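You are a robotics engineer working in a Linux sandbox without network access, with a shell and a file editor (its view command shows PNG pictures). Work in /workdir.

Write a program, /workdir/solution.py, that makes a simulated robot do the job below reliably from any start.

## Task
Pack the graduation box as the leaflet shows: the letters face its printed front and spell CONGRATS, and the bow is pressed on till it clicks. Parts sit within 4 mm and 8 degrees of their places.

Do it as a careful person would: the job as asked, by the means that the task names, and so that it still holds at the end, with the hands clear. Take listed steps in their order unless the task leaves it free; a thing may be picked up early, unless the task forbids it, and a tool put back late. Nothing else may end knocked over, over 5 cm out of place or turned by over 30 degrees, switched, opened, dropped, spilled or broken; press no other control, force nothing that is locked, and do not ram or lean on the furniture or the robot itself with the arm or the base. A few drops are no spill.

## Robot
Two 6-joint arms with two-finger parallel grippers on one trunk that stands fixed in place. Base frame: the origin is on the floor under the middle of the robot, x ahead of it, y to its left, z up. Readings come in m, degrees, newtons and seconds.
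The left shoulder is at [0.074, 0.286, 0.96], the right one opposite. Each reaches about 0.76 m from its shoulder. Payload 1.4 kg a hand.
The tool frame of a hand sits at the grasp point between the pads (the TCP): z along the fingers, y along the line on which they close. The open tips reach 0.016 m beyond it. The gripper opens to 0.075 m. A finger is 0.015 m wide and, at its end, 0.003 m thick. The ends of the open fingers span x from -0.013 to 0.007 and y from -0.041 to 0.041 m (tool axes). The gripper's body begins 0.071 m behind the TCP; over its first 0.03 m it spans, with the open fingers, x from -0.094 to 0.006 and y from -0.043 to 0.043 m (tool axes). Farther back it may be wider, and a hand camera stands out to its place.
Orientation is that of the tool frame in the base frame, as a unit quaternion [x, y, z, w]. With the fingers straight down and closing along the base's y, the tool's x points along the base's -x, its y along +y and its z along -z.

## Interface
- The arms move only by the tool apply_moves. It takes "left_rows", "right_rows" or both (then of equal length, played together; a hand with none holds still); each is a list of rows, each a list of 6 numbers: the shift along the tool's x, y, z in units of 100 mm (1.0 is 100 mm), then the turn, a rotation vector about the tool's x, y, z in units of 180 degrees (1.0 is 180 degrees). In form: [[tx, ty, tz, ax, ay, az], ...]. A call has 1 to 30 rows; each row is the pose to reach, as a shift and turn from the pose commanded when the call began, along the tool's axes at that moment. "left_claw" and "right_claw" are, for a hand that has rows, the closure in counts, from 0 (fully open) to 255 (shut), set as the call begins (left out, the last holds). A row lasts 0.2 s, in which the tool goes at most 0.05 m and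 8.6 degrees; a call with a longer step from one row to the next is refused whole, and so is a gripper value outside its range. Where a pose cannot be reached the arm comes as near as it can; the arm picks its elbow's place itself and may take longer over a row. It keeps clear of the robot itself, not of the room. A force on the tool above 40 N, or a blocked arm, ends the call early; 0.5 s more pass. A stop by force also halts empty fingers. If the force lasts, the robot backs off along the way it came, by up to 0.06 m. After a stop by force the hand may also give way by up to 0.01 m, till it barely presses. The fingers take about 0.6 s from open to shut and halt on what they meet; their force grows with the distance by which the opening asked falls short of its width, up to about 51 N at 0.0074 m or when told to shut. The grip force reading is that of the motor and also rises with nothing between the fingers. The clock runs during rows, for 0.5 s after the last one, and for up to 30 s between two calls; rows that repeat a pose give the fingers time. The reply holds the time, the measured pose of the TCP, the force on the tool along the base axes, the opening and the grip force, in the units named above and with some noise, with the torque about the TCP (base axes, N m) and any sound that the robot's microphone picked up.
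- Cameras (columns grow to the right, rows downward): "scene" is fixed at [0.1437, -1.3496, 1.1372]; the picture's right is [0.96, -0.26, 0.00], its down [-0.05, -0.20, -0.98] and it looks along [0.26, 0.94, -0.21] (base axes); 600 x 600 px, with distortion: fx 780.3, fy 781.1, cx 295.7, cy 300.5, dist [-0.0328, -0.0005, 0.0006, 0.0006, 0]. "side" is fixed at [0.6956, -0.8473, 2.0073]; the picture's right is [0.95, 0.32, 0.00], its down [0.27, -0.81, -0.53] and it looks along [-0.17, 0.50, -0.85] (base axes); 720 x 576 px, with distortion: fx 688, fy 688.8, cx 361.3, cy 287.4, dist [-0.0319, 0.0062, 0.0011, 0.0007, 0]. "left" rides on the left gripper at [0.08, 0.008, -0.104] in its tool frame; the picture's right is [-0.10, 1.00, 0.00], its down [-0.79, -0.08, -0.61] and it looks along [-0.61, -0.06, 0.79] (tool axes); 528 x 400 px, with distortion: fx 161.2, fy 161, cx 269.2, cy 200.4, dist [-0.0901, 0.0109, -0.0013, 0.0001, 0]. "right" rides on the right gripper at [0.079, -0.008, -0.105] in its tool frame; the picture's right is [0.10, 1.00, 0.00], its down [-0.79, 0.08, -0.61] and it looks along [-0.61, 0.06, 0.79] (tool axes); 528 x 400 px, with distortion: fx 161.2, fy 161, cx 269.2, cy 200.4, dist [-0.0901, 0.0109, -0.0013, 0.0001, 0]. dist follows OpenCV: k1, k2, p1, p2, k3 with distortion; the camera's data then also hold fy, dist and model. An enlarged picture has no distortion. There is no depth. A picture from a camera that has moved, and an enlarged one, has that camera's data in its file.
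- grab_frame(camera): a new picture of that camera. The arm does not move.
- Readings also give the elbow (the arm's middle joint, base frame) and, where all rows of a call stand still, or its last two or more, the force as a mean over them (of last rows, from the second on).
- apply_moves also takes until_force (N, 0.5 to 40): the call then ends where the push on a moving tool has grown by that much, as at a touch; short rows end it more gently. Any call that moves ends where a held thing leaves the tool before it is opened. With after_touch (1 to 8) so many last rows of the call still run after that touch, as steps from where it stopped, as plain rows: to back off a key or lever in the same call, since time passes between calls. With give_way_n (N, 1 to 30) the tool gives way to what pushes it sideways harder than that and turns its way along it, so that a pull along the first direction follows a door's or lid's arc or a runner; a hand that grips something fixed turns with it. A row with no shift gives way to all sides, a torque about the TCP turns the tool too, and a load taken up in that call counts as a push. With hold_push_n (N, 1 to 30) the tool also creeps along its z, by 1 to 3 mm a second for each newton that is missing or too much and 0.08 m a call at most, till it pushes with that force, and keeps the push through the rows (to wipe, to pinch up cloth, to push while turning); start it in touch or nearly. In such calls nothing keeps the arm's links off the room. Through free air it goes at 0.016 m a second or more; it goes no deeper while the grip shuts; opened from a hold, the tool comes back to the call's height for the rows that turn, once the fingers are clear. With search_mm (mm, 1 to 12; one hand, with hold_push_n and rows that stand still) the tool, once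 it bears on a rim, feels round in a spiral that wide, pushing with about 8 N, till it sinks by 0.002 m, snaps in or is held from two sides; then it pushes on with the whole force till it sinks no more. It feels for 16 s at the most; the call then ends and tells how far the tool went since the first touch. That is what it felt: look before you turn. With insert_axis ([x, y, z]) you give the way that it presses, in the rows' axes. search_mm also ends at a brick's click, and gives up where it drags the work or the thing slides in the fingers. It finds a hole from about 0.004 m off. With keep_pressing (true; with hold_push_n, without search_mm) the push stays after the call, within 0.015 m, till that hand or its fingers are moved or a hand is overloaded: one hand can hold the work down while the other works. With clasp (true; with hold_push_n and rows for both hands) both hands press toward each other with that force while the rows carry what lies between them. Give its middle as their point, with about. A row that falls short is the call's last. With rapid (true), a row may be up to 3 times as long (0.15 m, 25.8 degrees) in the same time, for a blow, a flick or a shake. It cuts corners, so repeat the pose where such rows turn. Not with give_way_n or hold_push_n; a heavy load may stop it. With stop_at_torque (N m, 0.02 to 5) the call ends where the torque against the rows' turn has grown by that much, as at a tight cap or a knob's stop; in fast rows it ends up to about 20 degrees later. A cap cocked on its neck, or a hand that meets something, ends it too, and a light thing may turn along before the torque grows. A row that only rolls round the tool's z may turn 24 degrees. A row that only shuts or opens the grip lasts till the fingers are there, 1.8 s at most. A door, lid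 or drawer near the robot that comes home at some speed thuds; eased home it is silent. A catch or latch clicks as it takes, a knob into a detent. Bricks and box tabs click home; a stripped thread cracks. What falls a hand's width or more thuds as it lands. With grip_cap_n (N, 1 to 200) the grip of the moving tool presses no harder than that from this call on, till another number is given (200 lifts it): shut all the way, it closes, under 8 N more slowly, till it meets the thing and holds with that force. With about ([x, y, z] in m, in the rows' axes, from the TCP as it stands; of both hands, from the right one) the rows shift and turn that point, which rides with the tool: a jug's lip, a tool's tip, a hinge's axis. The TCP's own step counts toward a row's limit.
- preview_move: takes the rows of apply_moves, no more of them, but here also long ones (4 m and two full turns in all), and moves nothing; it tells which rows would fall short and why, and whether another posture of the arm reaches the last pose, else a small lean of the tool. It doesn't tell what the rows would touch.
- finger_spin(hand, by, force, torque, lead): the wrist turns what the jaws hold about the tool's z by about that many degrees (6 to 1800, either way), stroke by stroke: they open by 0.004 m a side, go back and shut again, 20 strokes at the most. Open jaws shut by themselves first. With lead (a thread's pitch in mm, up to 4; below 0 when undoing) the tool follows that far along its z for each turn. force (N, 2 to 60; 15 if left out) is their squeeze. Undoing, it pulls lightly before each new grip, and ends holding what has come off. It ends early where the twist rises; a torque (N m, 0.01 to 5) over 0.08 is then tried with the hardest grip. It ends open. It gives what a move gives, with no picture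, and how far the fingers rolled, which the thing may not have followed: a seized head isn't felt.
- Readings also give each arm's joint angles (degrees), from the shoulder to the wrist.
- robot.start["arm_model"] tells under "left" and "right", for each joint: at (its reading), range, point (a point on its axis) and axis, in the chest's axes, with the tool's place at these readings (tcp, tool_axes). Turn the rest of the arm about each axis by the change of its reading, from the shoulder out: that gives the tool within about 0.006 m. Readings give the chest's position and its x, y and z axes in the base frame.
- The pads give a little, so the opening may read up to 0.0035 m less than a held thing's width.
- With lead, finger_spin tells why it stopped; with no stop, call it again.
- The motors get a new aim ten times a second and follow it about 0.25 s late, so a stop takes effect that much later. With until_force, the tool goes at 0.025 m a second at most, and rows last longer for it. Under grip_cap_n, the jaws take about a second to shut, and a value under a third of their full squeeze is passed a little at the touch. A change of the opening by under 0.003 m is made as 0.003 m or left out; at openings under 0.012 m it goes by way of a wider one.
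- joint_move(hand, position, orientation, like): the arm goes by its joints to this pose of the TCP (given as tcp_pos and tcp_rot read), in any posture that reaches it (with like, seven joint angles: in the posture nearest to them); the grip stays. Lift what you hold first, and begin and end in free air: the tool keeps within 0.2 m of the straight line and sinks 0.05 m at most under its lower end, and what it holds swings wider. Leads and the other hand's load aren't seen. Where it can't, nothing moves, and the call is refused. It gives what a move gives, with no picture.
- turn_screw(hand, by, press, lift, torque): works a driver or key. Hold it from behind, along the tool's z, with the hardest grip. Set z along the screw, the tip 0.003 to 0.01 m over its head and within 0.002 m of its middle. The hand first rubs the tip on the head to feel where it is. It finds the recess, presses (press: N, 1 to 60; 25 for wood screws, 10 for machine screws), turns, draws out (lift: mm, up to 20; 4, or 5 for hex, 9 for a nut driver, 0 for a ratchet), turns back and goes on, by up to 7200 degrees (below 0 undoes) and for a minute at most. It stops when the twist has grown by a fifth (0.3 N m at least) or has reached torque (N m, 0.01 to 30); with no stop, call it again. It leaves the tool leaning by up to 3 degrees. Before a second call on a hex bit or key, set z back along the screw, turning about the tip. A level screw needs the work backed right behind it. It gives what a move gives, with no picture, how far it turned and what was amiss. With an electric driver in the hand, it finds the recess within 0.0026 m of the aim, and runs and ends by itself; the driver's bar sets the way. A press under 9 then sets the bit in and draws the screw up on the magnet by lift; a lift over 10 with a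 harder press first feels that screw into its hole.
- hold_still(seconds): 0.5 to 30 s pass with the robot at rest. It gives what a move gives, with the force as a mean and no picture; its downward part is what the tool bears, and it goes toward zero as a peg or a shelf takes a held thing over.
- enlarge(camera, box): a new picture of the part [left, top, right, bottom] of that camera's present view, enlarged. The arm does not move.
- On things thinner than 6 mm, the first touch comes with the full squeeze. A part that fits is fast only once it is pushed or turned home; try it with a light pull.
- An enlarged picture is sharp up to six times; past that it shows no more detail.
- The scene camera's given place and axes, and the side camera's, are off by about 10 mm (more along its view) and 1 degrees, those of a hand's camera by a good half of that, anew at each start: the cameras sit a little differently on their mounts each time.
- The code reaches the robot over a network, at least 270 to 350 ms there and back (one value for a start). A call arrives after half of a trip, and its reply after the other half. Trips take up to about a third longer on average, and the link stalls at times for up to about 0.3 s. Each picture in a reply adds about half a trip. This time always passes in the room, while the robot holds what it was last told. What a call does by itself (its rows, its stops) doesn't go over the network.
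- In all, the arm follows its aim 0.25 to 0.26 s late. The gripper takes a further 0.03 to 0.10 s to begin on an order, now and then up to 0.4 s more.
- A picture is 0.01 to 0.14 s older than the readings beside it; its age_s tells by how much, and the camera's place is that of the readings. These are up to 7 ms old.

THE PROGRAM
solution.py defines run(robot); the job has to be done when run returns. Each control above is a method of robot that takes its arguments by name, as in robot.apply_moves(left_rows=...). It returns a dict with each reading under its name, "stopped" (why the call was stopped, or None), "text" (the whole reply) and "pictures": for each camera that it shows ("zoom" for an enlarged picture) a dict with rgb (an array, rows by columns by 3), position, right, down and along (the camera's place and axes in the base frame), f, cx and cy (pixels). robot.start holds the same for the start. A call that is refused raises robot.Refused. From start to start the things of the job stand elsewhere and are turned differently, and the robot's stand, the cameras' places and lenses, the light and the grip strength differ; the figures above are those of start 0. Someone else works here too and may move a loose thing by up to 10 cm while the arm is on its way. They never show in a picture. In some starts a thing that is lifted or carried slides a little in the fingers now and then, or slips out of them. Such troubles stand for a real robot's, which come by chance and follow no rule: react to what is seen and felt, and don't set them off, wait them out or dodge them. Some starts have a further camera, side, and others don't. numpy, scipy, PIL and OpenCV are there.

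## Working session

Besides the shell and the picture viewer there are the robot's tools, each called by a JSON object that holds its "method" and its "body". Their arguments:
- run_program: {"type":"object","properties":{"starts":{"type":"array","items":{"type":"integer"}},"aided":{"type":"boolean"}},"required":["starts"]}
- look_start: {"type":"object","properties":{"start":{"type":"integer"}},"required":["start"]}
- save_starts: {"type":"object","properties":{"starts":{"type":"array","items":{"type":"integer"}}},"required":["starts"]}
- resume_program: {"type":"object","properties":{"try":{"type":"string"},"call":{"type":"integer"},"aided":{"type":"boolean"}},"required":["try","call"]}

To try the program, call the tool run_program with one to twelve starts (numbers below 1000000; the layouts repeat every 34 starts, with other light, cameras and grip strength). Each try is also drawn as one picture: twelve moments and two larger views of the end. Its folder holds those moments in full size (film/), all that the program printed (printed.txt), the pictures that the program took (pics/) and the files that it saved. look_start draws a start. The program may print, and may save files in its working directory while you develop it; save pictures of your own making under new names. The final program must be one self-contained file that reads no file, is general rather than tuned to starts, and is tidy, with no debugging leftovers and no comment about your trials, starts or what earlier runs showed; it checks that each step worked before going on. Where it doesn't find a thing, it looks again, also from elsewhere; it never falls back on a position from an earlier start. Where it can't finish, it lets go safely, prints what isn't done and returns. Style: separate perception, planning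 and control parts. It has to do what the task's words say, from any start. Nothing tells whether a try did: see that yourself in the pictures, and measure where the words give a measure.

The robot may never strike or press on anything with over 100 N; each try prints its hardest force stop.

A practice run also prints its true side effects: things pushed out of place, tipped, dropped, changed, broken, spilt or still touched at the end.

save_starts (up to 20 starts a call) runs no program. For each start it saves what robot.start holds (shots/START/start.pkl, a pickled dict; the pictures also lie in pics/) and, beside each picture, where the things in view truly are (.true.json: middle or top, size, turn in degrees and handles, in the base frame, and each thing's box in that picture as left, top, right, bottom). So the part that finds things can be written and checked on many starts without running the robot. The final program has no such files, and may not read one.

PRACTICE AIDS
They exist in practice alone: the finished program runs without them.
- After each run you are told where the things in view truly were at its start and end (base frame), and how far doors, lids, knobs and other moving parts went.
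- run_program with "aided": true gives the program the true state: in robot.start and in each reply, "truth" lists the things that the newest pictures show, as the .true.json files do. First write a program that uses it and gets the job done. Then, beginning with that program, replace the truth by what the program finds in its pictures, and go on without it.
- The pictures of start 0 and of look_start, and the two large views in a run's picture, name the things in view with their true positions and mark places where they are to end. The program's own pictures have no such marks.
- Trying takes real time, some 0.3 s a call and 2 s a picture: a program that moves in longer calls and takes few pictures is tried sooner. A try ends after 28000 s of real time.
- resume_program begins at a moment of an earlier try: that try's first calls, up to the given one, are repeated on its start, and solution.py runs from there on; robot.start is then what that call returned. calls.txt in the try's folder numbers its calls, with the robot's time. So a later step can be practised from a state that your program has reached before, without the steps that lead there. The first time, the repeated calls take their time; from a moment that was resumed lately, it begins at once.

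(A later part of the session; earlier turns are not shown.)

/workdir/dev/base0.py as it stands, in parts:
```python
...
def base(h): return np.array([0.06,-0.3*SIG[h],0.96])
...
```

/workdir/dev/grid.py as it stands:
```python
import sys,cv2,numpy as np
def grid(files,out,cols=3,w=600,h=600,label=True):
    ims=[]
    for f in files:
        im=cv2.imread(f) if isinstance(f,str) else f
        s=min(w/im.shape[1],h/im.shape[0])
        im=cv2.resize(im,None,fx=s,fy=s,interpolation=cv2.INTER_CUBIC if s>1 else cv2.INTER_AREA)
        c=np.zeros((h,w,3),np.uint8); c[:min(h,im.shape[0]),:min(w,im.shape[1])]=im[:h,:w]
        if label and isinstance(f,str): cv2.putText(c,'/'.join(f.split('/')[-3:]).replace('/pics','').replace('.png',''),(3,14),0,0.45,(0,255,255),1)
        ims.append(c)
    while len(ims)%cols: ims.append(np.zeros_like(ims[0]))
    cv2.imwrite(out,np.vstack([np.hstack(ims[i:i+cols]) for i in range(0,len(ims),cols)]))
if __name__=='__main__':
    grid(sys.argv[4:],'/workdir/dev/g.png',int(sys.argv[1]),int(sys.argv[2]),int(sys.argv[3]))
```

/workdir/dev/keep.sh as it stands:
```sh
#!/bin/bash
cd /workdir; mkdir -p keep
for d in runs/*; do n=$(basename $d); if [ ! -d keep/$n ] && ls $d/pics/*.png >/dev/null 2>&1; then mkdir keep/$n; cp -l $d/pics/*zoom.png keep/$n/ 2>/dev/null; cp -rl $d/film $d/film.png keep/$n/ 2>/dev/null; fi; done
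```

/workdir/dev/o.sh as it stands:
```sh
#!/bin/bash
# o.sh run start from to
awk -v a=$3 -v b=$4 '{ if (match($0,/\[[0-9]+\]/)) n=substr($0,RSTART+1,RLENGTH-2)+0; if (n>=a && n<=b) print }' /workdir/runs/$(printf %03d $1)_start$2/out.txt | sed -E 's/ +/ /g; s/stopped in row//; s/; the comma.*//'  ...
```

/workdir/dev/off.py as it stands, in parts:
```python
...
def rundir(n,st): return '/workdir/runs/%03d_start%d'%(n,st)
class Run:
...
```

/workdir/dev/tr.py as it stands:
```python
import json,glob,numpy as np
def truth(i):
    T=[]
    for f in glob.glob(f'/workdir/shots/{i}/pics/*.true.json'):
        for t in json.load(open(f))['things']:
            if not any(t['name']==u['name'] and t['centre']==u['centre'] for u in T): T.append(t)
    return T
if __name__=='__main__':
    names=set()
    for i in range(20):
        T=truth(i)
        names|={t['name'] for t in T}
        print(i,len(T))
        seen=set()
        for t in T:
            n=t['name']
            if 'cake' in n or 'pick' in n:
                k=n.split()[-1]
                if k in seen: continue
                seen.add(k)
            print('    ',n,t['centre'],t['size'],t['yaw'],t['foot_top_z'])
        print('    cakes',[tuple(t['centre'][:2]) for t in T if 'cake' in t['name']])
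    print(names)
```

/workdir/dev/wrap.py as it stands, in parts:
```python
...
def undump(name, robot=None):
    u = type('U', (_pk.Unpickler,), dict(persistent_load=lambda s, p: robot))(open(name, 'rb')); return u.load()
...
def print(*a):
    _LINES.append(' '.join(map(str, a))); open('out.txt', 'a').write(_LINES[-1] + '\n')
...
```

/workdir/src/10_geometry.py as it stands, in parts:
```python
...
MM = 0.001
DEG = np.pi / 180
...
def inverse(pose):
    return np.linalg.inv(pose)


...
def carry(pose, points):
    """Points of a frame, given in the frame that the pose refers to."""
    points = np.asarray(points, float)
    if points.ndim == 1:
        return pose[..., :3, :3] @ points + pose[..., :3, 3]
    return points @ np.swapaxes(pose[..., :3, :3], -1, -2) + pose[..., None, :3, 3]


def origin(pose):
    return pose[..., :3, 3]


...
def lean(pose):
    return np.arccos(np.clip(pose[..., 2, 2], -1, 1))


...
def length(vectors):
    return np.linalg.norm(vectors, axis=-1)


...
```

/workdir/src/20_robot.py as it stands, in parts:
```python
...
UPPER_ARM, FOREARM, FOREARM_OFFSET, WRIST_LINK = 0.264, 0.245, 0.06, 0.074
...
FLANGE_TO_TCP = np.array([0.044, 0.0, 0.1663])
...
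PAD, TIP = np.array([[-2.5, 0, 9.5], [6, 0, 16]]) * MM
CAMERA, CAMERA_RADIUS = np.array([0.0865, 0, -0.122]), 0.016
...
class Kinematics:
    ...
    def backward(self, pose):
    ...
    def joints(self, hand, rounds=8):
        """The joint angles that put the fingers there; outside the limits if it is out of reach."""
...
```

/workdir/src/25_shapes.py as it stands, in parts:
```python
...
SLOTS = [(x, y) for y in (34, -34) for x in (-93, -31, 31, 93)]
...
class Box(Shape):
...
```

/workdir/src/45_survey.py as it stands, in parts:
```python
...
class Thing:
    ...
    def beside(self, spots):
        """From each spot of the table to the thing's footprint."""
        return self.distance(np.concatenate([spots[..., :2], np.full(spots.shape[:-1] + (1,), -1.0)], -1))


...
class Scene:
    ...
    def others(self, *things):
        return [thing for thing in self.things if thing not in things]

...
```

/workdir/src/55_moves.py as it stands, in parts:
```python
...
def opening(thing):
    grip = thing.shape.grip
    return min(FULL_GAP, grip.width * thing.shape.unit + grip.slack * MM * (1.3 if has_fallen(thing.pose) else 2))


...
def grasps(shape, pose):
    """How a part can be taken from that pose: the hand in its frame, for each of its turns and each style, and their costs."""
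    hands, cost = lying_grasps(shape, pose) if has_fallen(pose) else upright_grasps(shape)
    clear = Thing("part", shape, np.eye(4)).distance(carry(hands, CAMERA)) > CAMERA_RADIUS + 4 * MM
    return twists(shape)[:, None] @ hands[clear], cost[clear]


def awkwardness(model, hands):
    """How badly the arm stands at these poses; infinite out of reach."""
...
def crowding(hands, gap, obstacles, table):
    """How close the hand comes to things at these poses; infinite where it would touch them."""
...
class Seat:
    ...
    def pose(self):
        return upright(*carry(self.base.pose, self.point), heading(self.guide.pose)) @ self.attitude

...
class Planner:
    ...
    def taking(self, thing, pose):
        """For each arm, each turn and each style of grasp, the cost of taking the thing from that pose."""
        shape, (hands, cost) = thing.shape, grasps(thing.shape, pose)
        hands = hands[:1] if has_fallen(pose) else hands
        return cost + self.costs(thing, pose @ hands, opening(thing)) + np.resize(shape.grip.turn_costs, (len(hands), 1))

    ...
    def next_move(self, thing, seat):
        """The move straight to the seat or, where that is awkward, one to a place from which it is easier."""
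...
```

```bash
cd /workdir/dev; ./o.sh 78 57 90 560 150 | grep -E "==|LOST|STOP|down|gripped|Stopped|hold" | cut -c1-140 | tail -50; ./o.sh 78 57 636 830 150; sed -n '570,585p' ../runs/078_start57/calls.txt | cut -c1-200
```

```text
 [205] STOPPED [' 2 (left hand): the held thing left the tool
 [211] STOPPED [' 2 (left hand): the held thing left the tool
[215] gripped chocolate err 1.1 0.5 -0.6 | 0.3 -0.2 0.4 gap 38.9 grip 1.7 F -0.4 -0.5 1.0 J3 85
[220] hold chocolate sup 0.76 n 200 d 1.6 -1.3 -0.7 | -0.3 -0.4 0.9 | truth -0.4 0.5 -2.5 yaw 22.3
[224] hold chocolate sup 0.79 n 198 d 1.5 -1.3 -0.7 | -0.2 -0.3 0.6 | truth -0.9 1.4 -1.5 yaw 22.3
[228] hold chocolate sup 0.79 n 134 d 1.9 -1.0 -0.8 | 0.3 -0.5 1.3 | truth -1.2 1.3 -1.9 yaw -21.7
== lemon cake left tilt 36 cost 2.9 
[239] down lemon cake err -0.2 0.6 0.6 | -0.0 -0.1 -0.1 gap 61.0 grip 0.0 F 0.3 0.5 1.1 J3 86
 [248] STOPPED [' 2 (left hand): the held thing left the tool
[252] gripped lemon cake err 3.1 -2.0 -0.8 | -0.0 -0.0 -0.6 gap 39.8 grip 0.7 F -0.5 -0.5 0.4 J3 86
[257] hold lemon cake sup 0.79 n 189 d 3.2 -0.1 -0.7 | -0.5 -0.7 -0.9 | truth -1.7 0.8 -1.6 yaw -22.4
[261] hold lemon cake sup 0.80 n 189 d 3.1 -0.0 -0.8 | -0.4 -0.5 -1.4 | truth -2.5 0.6 -0.7 yaw 22.3
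[266] hold lemon cake sup 0.78 n 187 d 2.8 -0.0 -0.4 | -0.4 -1.1 -1.7 | truth -2.3 1.1 -1.9 yaw -22.5
[270] hold lemon cake sup 0.78 n 120 d 3.2 0.5 -0.8 | 0.1 -0.5 -0.6 | truth -1.1 1.9 -2.1 yaw -21.6
== red velvet cake left tilt 36 cost 3.2 
[281] down red velvet err -0.5 0.6 0.8 | -0.0 -0.2 0.1 gap 61.0 grip 0.2 F -0.2 0.7 0.6 J3 99
[306] gripped red velvet err 1.4 0.5 0.4 | -0.1 -0.2 0.4 gap 38.2 grip 1.7 F -0.9 -0.7 1.3 J3 99
[311] hold red velvet sup 0.79 n 185 d 1.4 -1.5 0.3 | -0.4 -0.2 -0.6 | truth -1.2 0.5 -1.5 yaw 21.9
[315] hold red velvet sup 0.70 n 148 d -0.7 1.3 0.8 | 1.0 0.8 -0.1 | truth -2.9 3.3 -0.3 yaw 22.4
[320] hold red velvet sup 0.68 n 175 d 1.1 -1.1 0.5 | -0.0 -0.2 -1.2 | truth -0.8 1.8 -0.6 yaw 21.4
[325] hold red velvet sup 0.68 n 177 d 1.1 -1.1 0.3 | -0.0 0.0 -0.9 | truth -0.8 1.9 -2.2 yaw 21.7
[329] hold red velvet sup 0.62 n 105 d 1.9 -2.3 0.5 | -0.7 -0.1 -0.7 | truth -0.8 -0.4 -2.2 yaw 21.8
== red velvet cake right tilt 24 cost 1.9 
[345] down red velvet err -1.7 -0.7 -0.1 | 0.1 0.5 -0.1 gap 61.0 grip 0.0 F -0.1 0.0 1.5 J3 70
[358] gripped red velvet err -0.0 -0.9 -0.7 | -0.1 0.3 0.1 gap 41.1 grip 0.3 F -0.7 0.5 1.4 J3 70
[363] hold red velvet sup 0.70 n 211 d -0.7 0.0 0.5 | -0.8 0.5 -0.2 | truth 0.9 1.0 -2.1 yaw -22.0
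[367] hold red velvet sup 0.73 n 211 d -0.7 0.7 0.4 | 0.1 0.7 0.8 | truth 0.5 0.6 -2.8 yaw -21.7
[371] hold red velvet sup 0.85 n 140 d -0.9 -0.5 0.3 | -1.5 1.3 -0.9 | truth 0.7 0.6 -3.0 yaw 21.6
== lemon cake left tilt 44 cost 5.2 
[384] down lemon cake err -0.8 0.4 -0.5 | -0.1 0.2 -0.2 gap 61.0 grip 0.1 F 0.5 0.1 1.4 J3 140
[403] gripped lemon cake err 3.0 0.6 -1.2 | -0.1 0.1 0.3 gap 39.0 grip 1.3 F -0.4 -0.1 -0.3 J3 140
[408] hold lemon cake sup 0.88 n 164 d 2.3 -1.9 0.2 | -0.7 -0.6 -0.1 | truth -1.3 1.6 -1.2 yaw 22.4
[412] hold lemon cake sup 0.85 n 151 d 1.6 -2.0 0.1 | -0.5 -0.3 -0.1 | truth -0.9 2.7 0.1 yaw 22.3
[416] hold lemon cake sup 0.71 n 70 d -0.2 0.3 1.7 | -0.9 0.9 1.0 | truth -2.4 4.0 -1.6 yaw -21.7
== lemon cake left tilt 16 cost 0.6 
[427] down lemon cake err 0.5 0.4 0.2 | -0.1 -0.4 0.1 gap 61.0 grip 0.0 F 0.2 0.2 0.5 J3 101
[440] gripped lemon cake err 1.2 0.2 0.3 | -0.2 -0.5 0.1 gap 39.5 grip 1.0 F -1.3 0.2 0.2 J3 101
[445] hold lemon cake sup 0.77 n 217 d 1.1 -1.1 -0.1 | -0.7 -0.6 0.2 | truth -0.7 0.8 -1.6 yaw 22.5
[449] hold lemon cake sup 0.71 n 219 d 1.3 -1.0 -0.2 | -0.5 -0.8 -0.0 | truth -1.3 1.1 -1.0 yaw 22.1
[453] hold lemon cake sup 0.75 n 152 d 1.1 -0.7 -0.7 | 0.3 -0.1 0.3 | truth -1.2 1.3 -2.4 yaw -22.2
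== red velvet cake left tilt 20 cost 0.9 
[464] down red velvet err 0.2 0.1 0.2 | 0.0 0.1 -0.2 gap 60.5 grip 0.2 F -0.3 0.1 1.0 J3 107
 [467] STOPPED [' 2 (left hand): the held thing left the tool
[471] gripped red velvet err 1.6 0.6 -0.0 | -0.3 -0.0 -0.2 gap 41.6 grip 0.5 F -0.5 -0.8 -0.4 J3 108
[476] hold red velvet sup 0.78 n 215 d 1.3 -1.4 -0.6 | -0.7 -0.1 0.3 | truth 0.1 -0.4 -2.3 yaw -22.2
[480] hold red velvet sup 0.72 n 213 d 1.6 -1.7 -1.5 | 0.2 0.5 0.1 | truth -0.3 0.1 -2.3 yaw 22.1
[484] hold red velvet sup 0.79 n 146 d 1.5 -1.2 -1.1 | 0.9 0.8 0.6 | truth -0.2 0.4 -2.6 yaw -21.9
== lemon cake left tilt 60 cost 16.3 lean 0 hand 59 -> table lean 0
[495] down lemon cake err -1.3 -0.1 0.1 | -0.1 0.1 0.1 gap 60.6 grip 0.0 F 1.1 0.0 1.3 J3 31
[558] LOST lemon cake
[636] LOST lemon cake
[643] seen lemon cake ['0.88/325/1', '0.88/323/1', '0.43/205/121', '0.44/85/97'] 0
[644] again lemon cake sup 0.84 n 215 d -2.8 0.1 1.2 | 0.1 0.6 -0.2 | truth -0.8 1.2 0.7 yaw -21.6
== lid left tilt 54 cost 8.7 lean 0 hand 54 -> table lean 0
[647] locate lid sup 0.92 n 121 d -0.4 -0.4 2.1 | 0.2 0.1 0.5
[649] locate lid sup 0.97 n 190 d -2.4 -1.6 0.7 | 0.1 0.1 0.4
[651] down lid err -0.3 0.4 1.1 | -0.1 -0.0 0.0 gap 44.6 grip 0.1 F 0.8 0.0 0.6 J3 50
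[653] locate lid sup 0.89 n 119 d -1.1 -0.0 -1.6 | -0.0 -0.0 0.2
[654] gripped lid err 1.4 -0.3 2.6 | 0.1 -0.0 -0.5 gap 20.6 grip 16.4 F 0.5 0.3 0.9 J3 49
[659] hold lid sup 0.89 n 122 d -0.2 -0.7 0.3 | -0.2 -0.0 -0.3
[659] miss lid max 2.1 z 78.0 80.6
[660] hover lid err -0.3 -0.5 -0.9 | -0.1 0.4 0.2 gap 20.6 grip 17.0 F -0.4 0.4 -0.4 J3 71
[662] hold lid sup 0.92 n 122 d -0.2 -0.8 0.3 | -0.3 -0.2 -0.4
[662] miss lid max 1.3 z -1.5 -0.5
[663] seated lid err 0.2 0.8 2.5 | 0.2 -0.0 0.0 gap 20.6 grip 16.8 F 0.6 -0.2 0.7 J3 72
[665] hold lid sup 0.93 n 121 d -0.3 -0.9 0.2 | -0.3 -0.0 -0.6
[665] miss lid max 1.6 z 1.6 2.9
[669] locate lid sup 0.97 n 189 d 1.5 0.9 2.9 | 0.4 0.0 0.1
[669] result lemon cake -193.3 304.2 -3.1 yaw -32.8 False
== lemon cake left tilt 60 cost 14.5 lean 0 hand 59 -> table lean 0
[672] locate lemon cake sup 0.81 n 225 d -0.2 4.1 2.9 | 0.1 0.8 0.3 | truth 1.9 5.2 2.3 yaw -21.0
[674] locate lemon cake sup 0.67 n 236 d -0.9 0.7 -0.1 | -0.3 0.6 -1.0 | truth 1.0 6.0 2.2 yaw -22.1
[676] down lemon cake err 0.8 0.2 1.0 | -0.1 0.1 0.1 gap 60.6 grip 0.0 F -4.6 0.6 1.4 J3 27
[678] locate lemon cake sup 0.84 n 257 d -1.2 -0.0 -1.4 | 0.0 0.1 -0.5 | truth -0.4 5.9 0.8 yaw 22.5
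[739] LOST lemon cake
[746] seen lemon cake ['0.88/323/1', '0.87/323/1', '0.49/79/93', '0.00/148/90'] 0
[747] again lemon cake sup 0.83 n 212 d -3.2 -0.0 1.1 | 0.2 0.5 -0.5 | truth -0.7 0.8 0.5 yaw -22.3
== lemon cake left tilt 60 cost 15.8 lean 0 hand 59 -> table lean 0
[750] locate lemon cake sup 0.69 n 148 d 1.0 4.4 3.4 | 0.0 -0.4 -0.4 | truth 3.3 5.3 2.8 yaw -22.2
[752] locate lemon cake sup 0.72 n 242 d -2.9 0.0 -1.6 | 0.3 0.9 1.8 | truth 0.8 5.3 1.2 yaw -20.4
[754] down lemon cake err 2.2 -0.6 3.8 | -0.1 -0.5 -0.1 gap 60.6 grip 0.0 F -4.6 0.8 1.1 J3 28
[756] locate lemon cake sup 0.74 n 254 d -0.5 -1.1 -1.2 | 0.2 0.4 0.3 | truth 0.1 4.3 0.1 yaw -20.1
[817] LOST lemon cake
[824] seen lemon cake ['0.89/301/2', '0.56/171/126', '0.53/160/94', '0.00/155/90'] 0
[825] again lemon cake sup 0.85 n 193 d -4.9 0.2 0.3 | 0.1 0.4 -0.2 | truth 1.8 2.2 -0.3 yaw -22.2
570 1053.6 s apply_moves
571 1054.0 s enlarge
572 1056.7 s apply_moves
573 1058.6 s apply_moves
574 1059.9 s apply_moves
575 1060.2 s enlarge
576 1062.0 s apply_moves
577 1063.4 s hold_still
578 1064.7 s hold_still
579 1066.1 s hold_still
580 1067.5 s hold_still
581 1068.9 s apply_moves
582 1070.4 s apply_moves
583 1071.8 s hold_still
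584 1073.1 s hold_still
585 1074.5 s hold_still
```

```bash
cd /workdir; grep -n "class Cake" -A48 src/25_shapes.py; grep -n "class Grip" -B1 -A22 src/25_shapes.py
```

```text
236:class Cake(Shape):
237-    colour, plan_colour = "crumb", "not table"
238-    plan_height, plan_yaws, least_score, least_support = 30, [0.0], 0.25, 0.35
239-    COLUMNS = [(0, 0, 0, 0, 22.5, 31), (0, 0, 0, 0, 18, 37), (0, 0, 0, 0, 11, 40)]
240-    # It is held best by its flat sides, where the lines of icing end.
241-    grip = Grip([(-short, 0, 0, 0.6 * short) for short in (0, 5, 9, 13, 17)], 24, 15, 43.7, 200, higher=7, squash=1, turn_costs=(0, 5, 5))
242-    symmetry, patch, least_points, blind_tilt = 24, (21, 29), 70, 45 * DEG
243-    most_lean, is_springy = 6 * DEG, True
244-    LEAST_ICING, HOLE_FLOOR, HOLE_DEPTH = 0.15, 20, 20
245-    DOME = np.array([[21.7, 20.5], [22.4, 23.8], [22.1, 29.6], [17.1, 36.9], [9, 39]])
246-    SPOKE, SPOKE_RADIUS = np.array([[6.1, 39.8], [12.2, 38.7], [17.3, 36.3], [21.4, 30.8]]), 1.4
247-
248-    def build(self):
249-        return [lathe(*self.DOME), lathe((19, 0), self.DOME[0])]
250-
251-    def spokes(self, offset=0.0, radii=(9, 12, 15.5, 18.5)):
252-        """Points on the eight lines of icing, or that angle beside them."""
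253-        profile = np.c_[radii, np.zeros(len(radii)), np.interp(radii, *self.SPOKE.T)]
254-        return carry(turn(Z, np.arange(8) * np.pi / 4 + offset), profile).reshape(-1, 3) * self.unit
255-
256-    def icing(self, views, poses):
257-        return contrast(views, "blue", self.spokes(), self.spokes(np.pi / 8), poses)
258-
259-    def settle(self, views, pose, reach=12 * MM):
260-        return climb(lambda poses: self.icing(views, poses), pose, reach, 1.5 * MM, 22.5 * DEG, 7.5 * DEG)
261-
262-    def contour(self, view, pose):
263-        radii = np.linspace(*self.SPOKE[[0, -1], 0], 8)
264-        points = self.spokes(radii=radii)
265-        along = unit_length(self.spokes(radii=radii + 0.1 * np.sign(radii.mean() - radii)) - points)
266-        camera = carry(inverse(pose), origin(view.pose))
267-        rays = unit_length(camera - points)
268-        facing = np.sum(unit_length(points - [0, 0, 12 * self.unit]) * rays, 1) > 0.45
269-        across, is_end = unit_length(np.cross(along, rays)), np.resize(np.isin(radii, radii[[0, -1]]), len(points))
270-        (dome, cup), from_above = self.solids, camera[2] > self.DOME[0, 1] * self.unit
271-        edges = [(*silhouette(view, pose, [dome], [] if from_above else [cup]), self.colour)]
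272-        if unit_length(camera)[2] < 0.75:
273-            edges.append((*silhouette(view, pose, [cup], [dome] if from_above else []), "any"))
274-        for side in (1, -1):
275-            rim = points + side * self.SPOKE_RADIUS * self.unit * across * np.where(is_end, 0.3, 1)[:, None]
276-            normals = np.where(is_end[:, None], picture_normals(view, pose, rim, across, along),
277-                               picture_normals(view, pose, rim, along, -side * across))
278-            edges.append((rim[facing], normals[facing], self.colour))
279-        return edges
280-
281-
282-class Bow(Shape):
283-    colour, plan_colour = "ribbon", "not table"
284-    plan_height, plan_yaws, least_score, least_support = 27, [0.0], 0.25, 0.4
66-@dataclass
67:class Grip:
68-    """How a part is held: at spots (x, y, azimuth of the hand, cost), with the fingertips above a floor.
69-
70-    A delicate part is squashed by a set amount only, since a capped force is passed at the touch.
71-    """
72-
73-    spots: list
74-    height: float
75-    floor: float
76-    width: float
77-    force: float
78-    slack: float = 9
79-    deeper: float = 0
80-    higher: float = 0
81-    weight: float = 0
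82-    squash: float = 0
83-    turn_costs: tuple = (0,)
84-
85-
86-class Shape:
87-    """A part whose outline shows as the end of one colour."""
88-
89-    colour = plan_colour = None
```

```bash
cd /workdir/dev; cat vv.py; cat t156.py; ls ../runs/078_start57/*.pkl; python3 - <<'E'
from off import *
R=Run(78,57)
for n in R.notes:
    if n[0]>485 and n[1] in('move','down'):
        if n[1]=='move':
            m=n[4] if hasattr(n[4],'grasp') else n[3]
            print(n[0],n[1],[type(x).__name__ for x in n]); 
            for x in n:
                if hasattr(x,'grasp'): print(carry(x.grasp,PAD)*1e3, x.cost)
E
```

```text
# vv.py run cols start:call ... : overlays of noted fits, found edge points green, missing red
from off import *
n=int(sys.argv[1]); cols=int(sys.argv[2]); up=1.2 if cols<4 else 0.9; ims=[]; Rs={}
for a in sys.argv[3:]:
    st,c=map(int,a.split(':')); R=Rs[st]=Rs.get(st) or Run(n,st)
    ns=[x for x in R.notes if 'calls' in x and x['calls'][-1]==c]; v=R.view(c); items=[]; lab=a
    for x in ns[-1:]:
        pose=x['fit'].pose; bl=[Thing('',s,p) for s,p in x['blockers']]; lab+=' %s %.2f %.2f'%(x['kind'],x['fit'].support,getattr(x['fit'],'weakest',0))
        if isinstance(x['shape'],Box) and not any(isinstance(b.shape,Lid) and apart(b.pose,pose)<0.1 for b in bl): x["shape"]=Box(x["shape"].unit/MM); (any(isinstance(b.shape,Insert) and apart(b.pose,pose)<0.05 for b in bl)) and x["shape"].fill()
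        for p,nn,col in visible_contour(v,x['shape'],pose,bl):
            px,d=v.project(carry(pose,p)); e,f=find_edges(v,col,px,nn,max(2.5,MM*v.focal/d.mean())); f&=length(e-px)<2*(0.35+v.focal/d*MM/6)
            items+=[(p[f],pose,(0,255,0)),(p[~f],pose,(0,0,255))]
    ims.append(overlay(v,items,up,lab))
show(ims,cols,int(528*up),int(400*up))
from off import *
for st,xy in ((23,(0.767,0.122)),(24,(0.688,0.631))):
    f=sorted(glob.glob(rundir(75,st)+'/job*.pkl'),key=os.path.getmtime)[-1]; j=undump(f); S=j.scene; P=j.planner; m=j.arms['left'].model
    c=min(S.cakes,key=lambda c:length(origin(c.pose)[:2]-xy)); print(origin(c.pose),length(origin(c.pose)[:2]-m.base[:2]),m.drift,m.offsets/DEG,origin(m.camera_in_hand), 'leaflet',S.leaflet.beside(c.middle), P.taking(c,c.pose).min())
    H,cost=grasps(c.shape,c.pose); W=c.pose@H
    aw=awkwardness(m,W); cr=crowding(W,opening(c),S.others(c),S.table)
    for k in range(H.shape[1]):
        t=(np.pi-lean(H[0,k]))/DEG
        if t>47:
            J=m.joints(W[:,k],2); wr=carry(W[:,k],-FLANGE_TO_TCP-[0,0,WRIST_LINK])-m.base; rr=np.hypot(length(wr[:,:2])-0.02,wr[:,2]); i=np.argmin(rr)
            print(round(t),cost[k],'pad',(carry(H[0,k],PAD)/MM).round(1),'wrist r %.4f'%rr[i],'J3 %.1f'%(J[i,2]/DEG),'aw %.1f cr %.1f'%(aw[i,k],cr[i,k]),'cam h %.1f'%((carry(W[i,k],CAMERA)[2]-S.table)/MM))
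../runs/078_start57/job186.pkl
../runs/078_start57/job231.pkl
../runs/078_start57/job273.pkl
../runs/078_start57/job334.pkl
../runs/078_start57/job374.pkl
../runs/078_start57/job419.pkl
../runs/078_start57/job456.pkl
../runs/078_start57/job487.pkl
../runs/078_start57/job669.pkl
../runs/078_start57/job88.pkl
../runs/078_start57/log.pklTraceback (most recent call last):
  File "<stdin>", line 4, in <module>
KeyError: 0
```

```bash
cd /workdir/dev; python3 vv.py 78 3 57:491 57:493 57:497 57:569 57:571 57:575
```

```text
(no output)
```

View /workdir/dev/g.png

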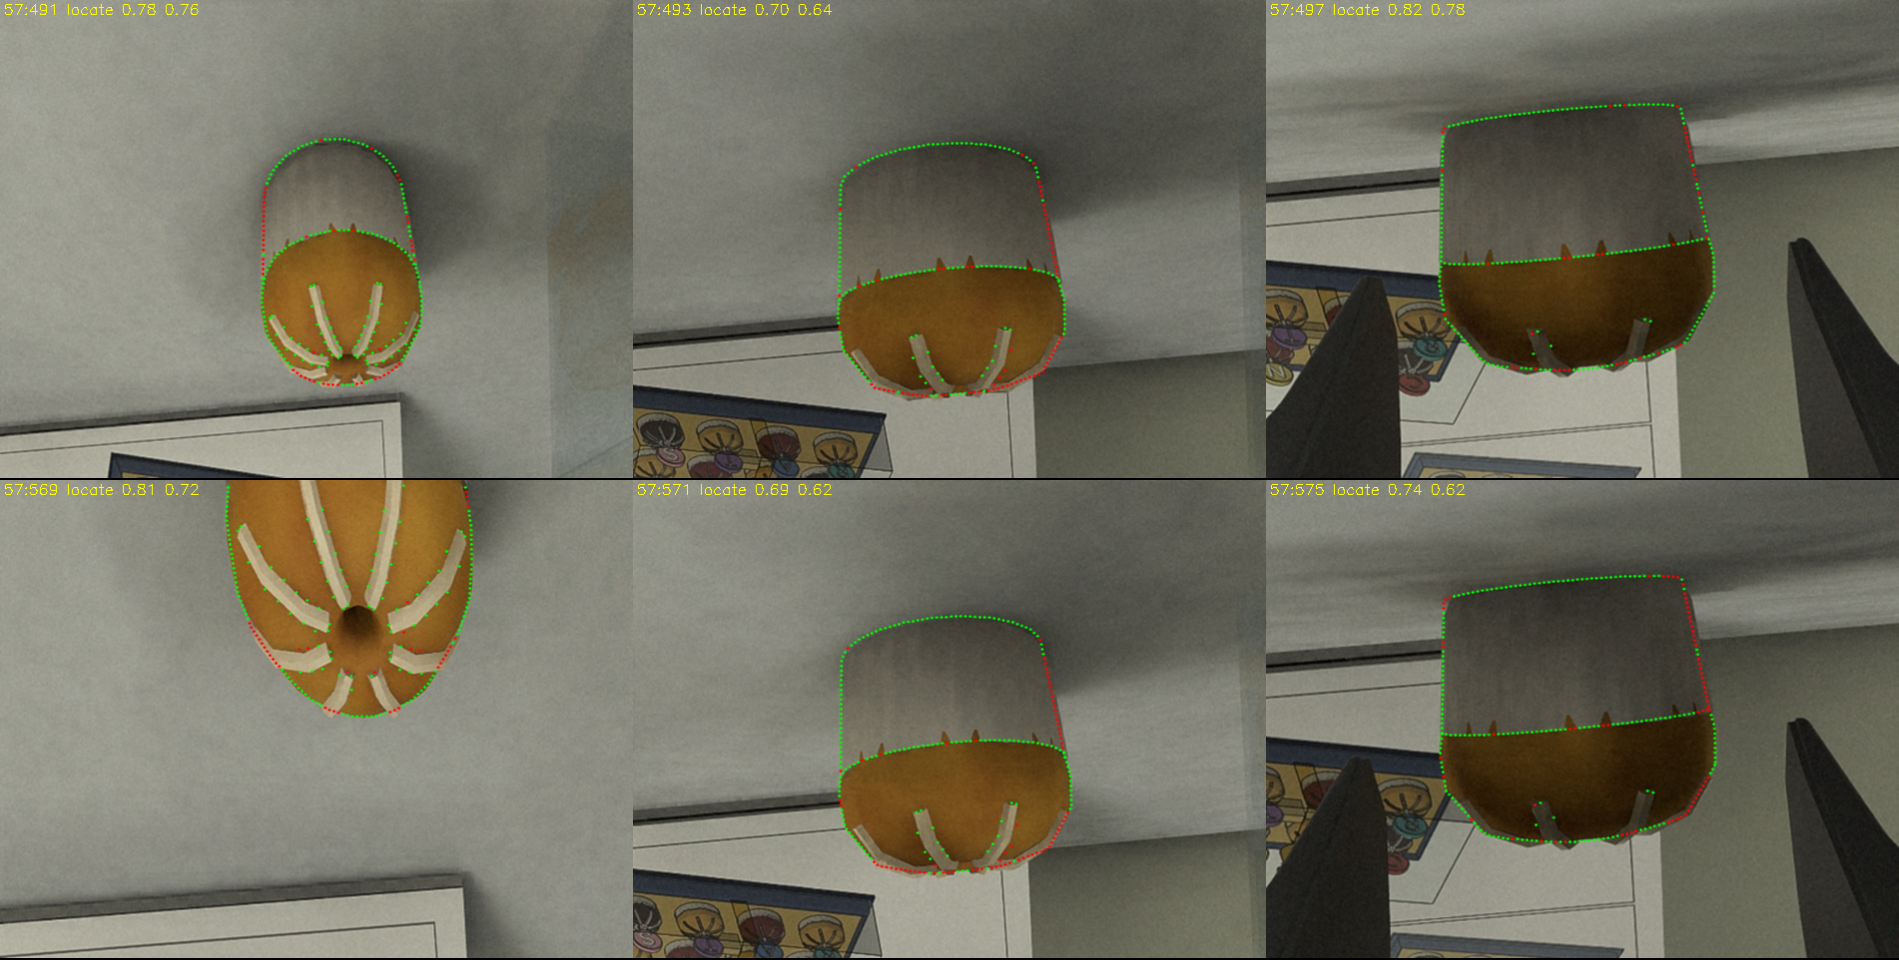

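```bash
cd /workdir/dev; python3 - <<'E'
from off import *
R=Run(78,57)
print(R.notes[0].keys(), type(R.moves), len(R.moves), R.moves[0] if not isinstance(R.moves,dict) else list(R.moves.items())[0])
print(set(n['kind'] for n in R.notes))
E
cat wrap.py | head -120
```

```text
dict_keys(['kind', 'name', 'shape', 'before', 'fit', 'calls', 'truth', 'blockers']) <class 'list'> 251 {'call': 1, 'side': 'left', 'q0': array([-0.464,  0.128,  1.797,  1.238,  1.572, -0.446]), 'goal': array([-0.611,  0.195,  1.56 ,  1.3  ,  1.571, -0.   ]), 'q': array([-0.607,  0.194,  1.553,  1.305,  1.571, -0.001]), 'cmd': array([-0.619,  0.212,  1.535,  1.323,  1.55 ,  0.02 ]), 'free': True, 'stopped': None}
{'again', 'down', 'gripped', 'miss', 'seated', 'hover', 'locate', 'hold'}


# ---------------- development wrapper ----------------
import pickle as _pk, time as _time, copy as _copy
class Spy:
    def __init__(s, robot):
        s._r = robot; s.start = robot.start; s.Refused = robot.Refused; s.n = 0; s.log = []
    def __getattr__(s, name):
        if name.startswith('__'): raise AttributeError(name)
        def call(**kw):
            s.n += 1
            r = getattr(s._r, name)(**kw)
            e = {k: v for k, v in r.items() if k != 'pictures'}
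            if r.get('pictures'): e['cam'] = {k: v for k, v in r['pictures']['zoom'].items() if k != 'rgb'}
            s.log.append((s.n, name, kw, e))
            extra = [l for l in r['text'].split('\n') if not l.startswith(('clock', 'left', 'right', 'chest', 'force stops', 'stops so far'))] if name != 'enlarge' else []
            if r.get('stopped') or extra: print('  [%d] STOPPED %s' % (s.n, [x[:70] for x in extra]))
            if (r.get('stopped') or extra) and 'grip_cap_n' not in kw and any(np.any(v) for k, v in kw.items() if 'rows' in k): _b.print('[%d] %s' % (s.n, str(r['stopped'] or extra).split(': ')[-1][:22]), end='; ')
            return r
        return call
class _P(_pk.Pickler):
    def persistent_id(s, o): return 'robot' if isinstance(o, Spy) else None
    def reducer_override(s, o):
        if isinstance(o, type) and o.__name__ in globals() and globals()[o.__name__] is o and o.__module__ == Spy.__module__:
            return eval, ("__import__('builtins')._G['%s']" % o.__name__,)
        if isinstance(o, View):
            d = dict(o.__dict__); d['rgb'] = None; d['colours'] = {}
            return object.__new__, (View,), d
        return NotImplemented
import builtins as _b; _b._G = globals()
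def dump(o, name):
    with open(name, 'wb') as f: _P(f).dump(o)
def undump(name, robot=None):
    u = type('U', (_pk.Unpickler,), dict(persistent_load=lambda s, p: robot))(open(name, 'rb')); return u.load()
VIEWS = []
_look = Eye.look
def _look2(self, box=Eye.WIDE):
    v = _look(self, box); v.call = self.robot.n; v.side = self.arm.side; v.white = (np.median(self.tints, 0) * self.level).astype(np.float32)
    c = _copy.copy(v); c.rgb = None; c.colours = {}; VIEWS.append(c); return v
Eye.look = _look2
MOVES = []
_follow = Arm.follow
def _follow2(self, path, free=True, **o):
    q0 = self.joints; r = _follow(self, path, free, **o)
    MOVES.append(dict(call=self.robot.n, side=self.side, q0=q0, goal=np.array(path[-1]), q=self.joints, cmd=self.command, free=free, stopped=r)); return r
Arm.follow = _follow2
def finish(spy):
    dump(dict(views=VIEWS, moves=MOVES, log=spy.log), 'log.pkl')
NOTES = []
def _truth(spy, thing):
    col = dict(zip(LETTERS, 'red orange yellow green teal blue purple pink'.split()))
    nm = col[thing.name[-1]] + ' letter' if thing.name.startswith('pick') else thing.name.replace(' cake', ' bite')
    T = [t for t in spy.log[-1][3].get('truth', []) if nm in t['name']]
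    return min(T, key=lambda t: length(np.array(t['centre']) - thing.middle)) if T else None
def describe(thing, mv):
    if not mv.seat or not (thing.is_askew or not mv.seat.base.shape): return ''
    h = thing.pose @ mv.grasp
    return 'lean %d hand %d -> %s lean %d' % (lean(thing.pose) / DEG, np.arctan2(-h[2, 0], -h[2, 2]) / DEG, mv.seat.base.name, lean(mv.seat.pose) / DEG)
def note(kind, thing, a, b):
    spy = _b._SPY; f = lambda v: ' '.join('%5.1f' % x for x in v)
    if isinstance(b, Fit):
        d = unscrew(b.pose @ inverse(thing.pose)); d[:3] = origin(b.pose) - origin(thing.pose)
        t = _truth(spy, thing); e = ''
        if t: e = ' | truth ' + f((carry(b.pose, [0, 0, (t['foot_top_z'][1] - t['foot_top_z'][0]) / 2]) - t['centre']) / MM) + ' yaw %.1f' % (wrap(heading(b.pose) - t['yaw'] * DEG - np.pi / 2, np.pi / 4 if 'cake' in thing.name else np.pi) / DEG)
        NOTES.append(dict(kind=kind, name=thing.name, shape=thing.shape, before=thing.pose.copy(), fit=b, calls=[v.call for v in a], truth=t, blockers=[(o.shape, o.pose.copy()) for o in _b._JOB.scene.others(thing)]))
        print('[%d] %-7s %-10s sup %.2f n %3d d %s | %s%s' % (spy.n, kind, thing.name[:10], b.support, b.points, f(d[:3] / MM), f(d[3:] / DEG), e))
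    elif kind == 'miss': print('[%d] miss    %-10s max %.1f z %s' % (spy.n, thing.name[:10], length(a[:, :2]).max() / MM, f([a[:, 2].min() / MM, a[:, 2].max() / MM]))); NOTES.append(dict(kind=kind, name=thing.name, call=spy.n, miss=a))
    elif kind == 'stand':
        t = _truth(spy, thing); B = _truth(spy, _b._JOB.scene.box); e = ''
        if t and B: e = 'truth ' + f(carry(inverse(upright(*B['centre'], B['yaw'] * DEG)), t['centre'])[:2] / MM - np.array(SLOTS[LETTERS.index(thing.name[-1])]) * max(B['size']) / .280) + ' tilt %d' % t['tilt']
        print('[%d] stand   %-10s %s yaw %.1f %s' % (spy.n, thing.name, f(carry(inverse(a), b)[:2] / MM), wrap(heading(thing.pose) - heading(a), np.pi) / DEG, e))
    elif kind == 'seen': print('[%d] seen    %s' % (spy.n, thing.name), ['%.2f/%d/%d' % (x.support, x.points, lean(x.pose) / DEG) for x in b], (lambda t: t and t['tilt'])(_truth(spy, thing)))
    elif kind == 'lost': print('[%d] LOST %s' % (spy.n, thing.name)); _b.print('[%d] lost %s' % (spy.n, thing.name), end='; ')
    elif kind == 'move': print('==', thing.name, a.side, 'tilt %d cost %.1f' % (round((np.pi - lean(a.grasp)) / DEG), a.cost), describe(thing, a))
    elif kind == 'result':
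        m = inverse(a.pose) @ thing.pose; print('[%d] result  %-10s %s yaw %.1f %s' % (spy.n, thing.name[:10], f(origin(m) / MM), wrap(heading(m), np.pi) / DEG, a.holds(thing))); snapshot(spy, _b._JOB)
    else:
        p = PAD; az = b.model.azimuth(origin(a)); d = turn(Z, -az)[:3, :3] @ (carry(b.pose, p) - carry(a, p)); r = turn(Z, -az)[:3, :3] @ unscrew(b.pose @ inverse(a))[3:]
        NOTES.append(dict(kind=kind, name=thing.name, d=d, r=r, call=spy.n, joints=b.joints, gap=b.gap))
        print('[%d] %-7s %-10s err %s | %s gap %.1f grip %.1f F %s J3 %d' % (spy.n, kind, thing.name[:10], f(d / MM), f(r / DEG), b.gap / MM, b.reply[b.side + '_gripper_force'], f(b.reply[b.side + '_force']), b.joints[2] / DEG))
def finish(spy):
    dump(dict(views=VIEWS, moves=MOVES, log=spy.log, notes=NOTES), 'log.pkl')
_read = Job.read_scene
def _read2(self):
    self.survey_calls = [v.call for v in self.views]; return _read(self)
Job.read_scene = _read2
def snapshot(spy, job):
    job.box_views = []; dump(job, 'job%d.pkl' % spy.n)
_LINES = []
def print(*a):
    _LINES.append(' '.join(map(str, a))); open('out.txt', 'a').write(_LINES[-1] + '\n')
def resume(robot):
    """Continues from a snapshot if this is a resumed try."""
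    spy = _b._SPY = Spy(robot); np.set_printoptions(precision=1, suppress=True, linewidth=170)
    if robot.start['clock'] > 1:
        import io, base64, zlib
        u = type('U', (_pk.Unpickler,), dict(persistent_load=lambda s, p: spy))(io.BytesIO(zlib.decompress(base64.b85decode(SNAP)))); job = u.load(); spy.n = SNAP_N
        for arm in job.arms.values(): arm.note(robot.start); arm.__dict__.setdefault('weight', 0.0)
        _b._JOB = job; job.planner.__dict__.setdefault('dead_ends', [])
        for t in job.scene.things: t.__dict__.setdefault('false_alarms', 0)
        for t in job.seats.values(): t.__dict__.setdefault('attitude', np.eye(4))
        for t in job.scene.things: t.shape.__init__(t.shape.unit / MM, *([t.shape.colour, t.name[-1]] if isinstance(t.shape, Pick) else [getattr(t.shape, 'tint', None)]))
    else:
        job = _b._JOB = Job(spy); job.calibrate(); job.survey(); del job.to_do[:2]; snapshot(spy, job)
    return spy, job
BareRack = Rack
```

```bash
cd /workdir/dev; cat > t161.py <<'E'
from off import *
j=undump(rundir(78,57)+'/job487.pkl'); S=j.scene; P=j.planner; m=j.arms['left'].model
c=min(S.cakes,key=lambda c:length(origin(c.pose)[:2]-(0.767,0.122))); print(origin(c.pose),length(origin(c.pose)[:2]-m.base[:2]),m.base,S.table,m.drift,m.offsets/DEG,origin(m.camera_in_hand), 'leaflet',S.leaflet.beside(c.middle), P.taking(c,c.pose).min())
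seat=j.seat(S.box,*SLOTS[6],Box.FLOOR,13)
mv=P.next_move(c,seat); print(mv.cost,carry(mv.grasp,PAD)/MM,mv.is_drag)
H,cost=grasps(c.shape,c.pose); W=c.pose@H
aw=awkwardness(m,W); cr=crowding(W,opening(c),S.others(c),S.table)
for k in range(H.shape[1]):
    t=(np.pi-lean(H[0,k]))/DEG
    if t>51:
        J=m.joints(W[:,k],2); wr=carry(W[:,k],-FLANGE_TO_TCP-[0,0,WRIST_LINK])-m.base; rr=np.hypot(length(wr[:,:2])-0.02,wr[:,2]); i=np.argmin(rr)
        Jt=m.backward(inverse(m.stance)@W[i,k]@(m.camera_in_hand@inverse(m.mount)))
        print(round(t),cost[k],'pad',(carry(H[0,k],PAD)/MM).round(1),'wrist r %.4f'%rr[i],'J3 %.1f true %.1f'%(J[i,2]/DEG,Jt[2]/DEG),'J4 %.1f'%(J[i,3]/DEG),'aw %.1f cr %.1f'%(aw[i,k],cr[i,k]),'cam h %.1f'%((carry(W[i,k],CAMERA)[2]-S.table)/MM))
E
python3 t161.py; cat plan.py | head -40
```

```text
[0.771 0.125 0.743] 0.7319530933537597 [0.06 0.3  0.96] 0.7429360888088781 [-0.009 -0.003  0.001  0.001 -0.006  0.001] [ 0.15   0.051 -0.113 -1.759  1.137 -0.208] [ 0.082  0.01  -0.097] leaflet 0.10039279224000765 24.216910712352703
16.26861115740312 [-12.27    3.288  30.292] True
52 0.0 pad [ 0.   0.  25.4] wrist r 0.5411 J3 13.8 true 13.8 J4 25.4 aw inf cr inf cam h 36.2
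54 0.0 pad [ 0.   0.  25.4] wrist r 0.5349 J3 13.8 true 13.8 J4 22.8 aw inf cr inf cam h 30.6
56 0.0 pad [ 0.   0.  25.3] wrist r 0.5289 J3 13.8 true 13.8 J4 20.1 aw inf cr inf cam h 25.1
58 0.0 pad [ 0.   0.  25.3] wrist r 0.5232 J3 13.8 true 13.8 J4 17.3 aw inf cr inf cam h 19.5
60 0.0 pad [ 0.   0.  30.3] wrist r 0.5176 J3 13.8 true 13.8 J4 15.1 aw inf cr inf cam h 19.0
62 0.0 pad [ 0.   0.  30.3] wrist r 0.5125 J3 19.6 true 28.3 J4 9.3 aw inf cr inf cam h 13.4
66 0.0 pad [ 0.   0.  30.3] wrist r 0.5035 J3 31.0 true 39.6 J4 -2.1 aw 6.6 cr inf cam h 2.5
70 0.0 pad [ 0.   0.  30.3] wrist r 0.4960 J3 37.5 true 46.1 J4 -11.2 aw 5.9 cr inf cam h -8.4
74 0.0 pad [ 0.   0.  30.3] wrist r 0.4902 J3 42.6 true 50.4 J4 -19.6 aw 5.7 cr inf cam h -19.0
77 0.0 pad [ 0.   0.  30.3] wrist r 0.4870 J3 45.4 true 52.5 J4 -25.6 aw 5.6 cr inf cam h -26.8
52 3.0 pad [-4.9  0.  25.4] wrist r 0.5363 J3 13.8 true 13.8 J4 25.4 aw inf cr inf cam h 36.2
54 3.0 pad [-4.9  0.  25.4] wrist r 0.5300 J3 13.8 true 13.8 J4 22.8 aw inf cr inf cam h 30.6
56 3.0 pad [-4.9  0.  25.3] wrist r 0.5240 J3 13.8 true 13.8 J4 20.1 aw inf cr inf cam h 25.1
58 3.0 pad [-4.9  0.  25.3] wrist r 0.5183 J3 13.8 true 13.8 J4 17.3 aw inf cr inf cam h 19.5
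60 3.0 pad [-4.9  0.  30.3] wrist r 0.5127 J3 19.4 true 28.0 J4 12.2 aw inf cr inf cam h 19.0
62 3.0 pad [-4.9  0.  30.3] wrist r 0.5076 J3 26.5 true 35.2 J4 5.7 aw 7.9 cr inf cam h 13.4
66 3.0 pad [-4.9  0.  30.3] wrist r 0.4986 J3 35.4 true 44.1 J4 -4.4 aw 5.9 cr inf cam h 2.5
70 3.0 pad [-4.9  0.  30.3] wrist r 0.4912 J3 41.6 true 49.8 J4 -13.3 aw 5.4 cr inf cam h -8.4
74 3.0 pad [-4.9  0.  30.3] wrist r 0.4854 J3 46.7 true 53.7 J4 -21.8 aw 5.2 cr inf cam h -19.0
77 3.0 pad [-4.9  0.  30.3] wrist r 0.4822 J3 49.1 true 55.6 J4 -27.6 aw 5.2 cr inf cam h -26.8
52 5.3999999999999995 pad [-8.8  0.  25.4] wrist r 0.5324 J3 13.8 true 13.8 J4 25.4 aw inf cr inf cam h 36.2
54 5.3999999999999995 pad [-8.8  0.  25.4] wrist r 0.5261 J3 13.8 true 13.8 J4 22.8 aw inf cr inf cam h 30.6
56 5.3999999999999995 pad [-8.8  0.  25.3] wrist r 0.5201 J3 13.8 true 13.8 J4 20.1 aw inf cr inf cam h 25.1
58 5.3999999999999995 pad [-8.8  0.  25.3] wrist r 0.5144 J3 15.9 true 24.6 J4 16.2 aw inf cr inf cam h 19.5
60 5.3999999999999995 pad [-8.8  0.  30.3] wrist r 0.5088 J3 25.1 true 33.8 J4 9.2 aw 8.5 cr inf cam h 19.0
62 5.3999999999999995 pad [-8.8  0.  30.3] wrist r 0.5038 J3 30.8 true 39.4 J4 3.6 aw 6.3 cr inf cam h 13.4
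66 5.3999999999999995 pad [-8.8  0.  30.3] wrist r 0.4947 J3 38.5 true 47.2 J4 -6.0 aw 5.5 cr inf cam h 2.5
70 5.3999999999999995 pad [-8.8  0.  30.3] wrist r 0.4873 J3 45.0 true 52.5 J4 -15.1 aw 5.0 cr inf cam h -8.4
74 5.3999999999999995 pad [-8.8  0.  30.3] wrist r 0.4816 J3 49.6 true 56.1 J4 -23.4 aw 4.9 cr inf cam h -19.0
77 5.3999999999999995 pad [-8.8  0.  30.3] wrist r 0.4784 J3 51.9 true 57.9 J4 -29.1 aw 5.0 cr inf cam h -26.8
52 7.8 pad [-12.7   0.   25.4] wrist r 0.5285 J3 13.8 true 13.8 J4 25.4 aw inf cr inf cam h 36.2
54 7.8 pad [-12.7   0.   25.4] wrist r 0.5222 J3 13.8 true 13.8 J4 22.8 aw inf cr inf cam h 30.6
56 7.8 pad [-12.7   0.   25.3] wrist r 0.5162 J3 19.1 true 19.1 J4 17.3 aw inf cr inf cam h 25.1
58 7.8 pad [-12.7   0.   25.3] wrist r 0.5105 J3 22.9 true 31.5 J4 12.6 aw inf cr inf cam h 19.5
60 7.8 pad [-12.7   0.   30.3] wrist r 0.5049 J3 29.6 true 38.3 J4 7.0 aw 6.5 cr inf cam h 19.0
62 7.8 pad [-12.7   0.   30.3] wrist r 0.4999 J3 34.4 true 43.1 J4 1.8 aw 5.7 cr inf cam h 13.4
66 7.8 pad [-12.7   0.   30.3] wrist r 0.4909 J3 41.8 true 50.1 J4 -7.7 aw 5.0 cr inf cam h 2.5
70 7.8 pad [-12.7   0.   30.3] wrist r 0.4834 J3 48.1 true 55.0 J4 -16.7 aw 4.7 cr inf cam h -8.4
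74 7.8 pad [-12.7   0.   30.3] wrist r 0.4777 J3 52.3 true 58.4 J4 -24.8 aw 4.6 cr inf cam h -19.0
77 7.8 pad [-12.7   0.   30.3] wrist r 0.4746 J3 54.4 true 60.1 J4 -30.4 aw 4.8 cr inf cam h -26.8
52 10.2 pad [-16.6   0.   25.4] wrist r 0.5246 J3 13.8 true 13.8 J4 25.4 aw inf cr inf cam h 36.2
54 10.2 pad [-16.6   0.   25.4] wrist r 0.5183 J3 13.8 true 13.8 J4 22.7 aw inf cr inf cam h 30.6
56 10.2 pad [-16.6   0.   25.3] wrist r 0.5123 J3 20.2 true 28.8 J4 16.7 aw inf cr inf cam h 25.1
58 10.2 pad [-16.6   0.   25.3] wrist r 0.5067 J3 27.8 true 36.5 J4 10.1 aw 7.0 cr inf cam h 19.5
60 10.2 pad [-16.6   0.   30.3] wrist r 0.5010 J3 33.4 true 42.1 J4 5.1 aw 5.7 cr inf cam h 19.0
62 10.2 pad [-16.6   0.   30.3] wrist r 0.4960 J3 37.6 true 46.3 J4 0.1 aw 5.3 cr inf cam h 13.4
66 10.2 pad [-16.6   0.   30.3] wrist r 0.4870 J3 45.3 true 52.8 J4 -9.5 aw 4.6 cr inf cam h 2.5
70 10.2 pad [-16.6   0.   30.3] wrist r 0.4796 J3 51.0 true 57.4 J4 -18.2 aw 4.4 cr inf cam h -8.4
74 10.2 pad [-16.6   0.   30.3] wrist r 0.4739 J3 54.8 true 60.6 J4 -26.2 aw 4.4 cr inf cam h -19.0
77 10.2 pad [-16.6   0.   30.3] wrist r 0.4708 J3 56.8 true 62.3 J4 -31.8 aw 4.6 cr inf cam h -26.8
from off import *
def draw(S,hands=(),label=''):
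    im=np.full((520,900,3),255,np.uint8); P=lambda p: np.c_[450-np.atleast_2d(p)[:,1]*600,600-np.atleast_2d(p)[:,0]*600].astype(np.int32)
    cv2.polylines(im,[P(S.outline)],True,(200,200,200))
    for t in S.things:
        col=tuple(int(min(255,220*c)) for c in t.shape.tint[::-1]) if t.shape.tint else (0,0,0)
        cv2.polylines(im,[P(carry(t.pose,t.shape.footprint[1:]))],True,col,2 if t.shape.tint else 1)
    for y in (.3,-.3): cv2.circle(im,tuple(P(np.array([.06,y]))[0]),int(.72*600),(200,200,255))
    for h in hands:
        for q in P(carry(h,hand_balls(.06)[0])): cv2.circle(im,tuple(q),2,(255,0,0),-1)
    cv2.putText(im,label,(5,20),0,.6,(0,0,0)); return im
def last(n,st,k=-1): return undump(sorted(glob.glob(rundir(n,st)+'/job*.pkl'),key=lambda f:int(f.split('job')[-1][:-4]))[k])
```

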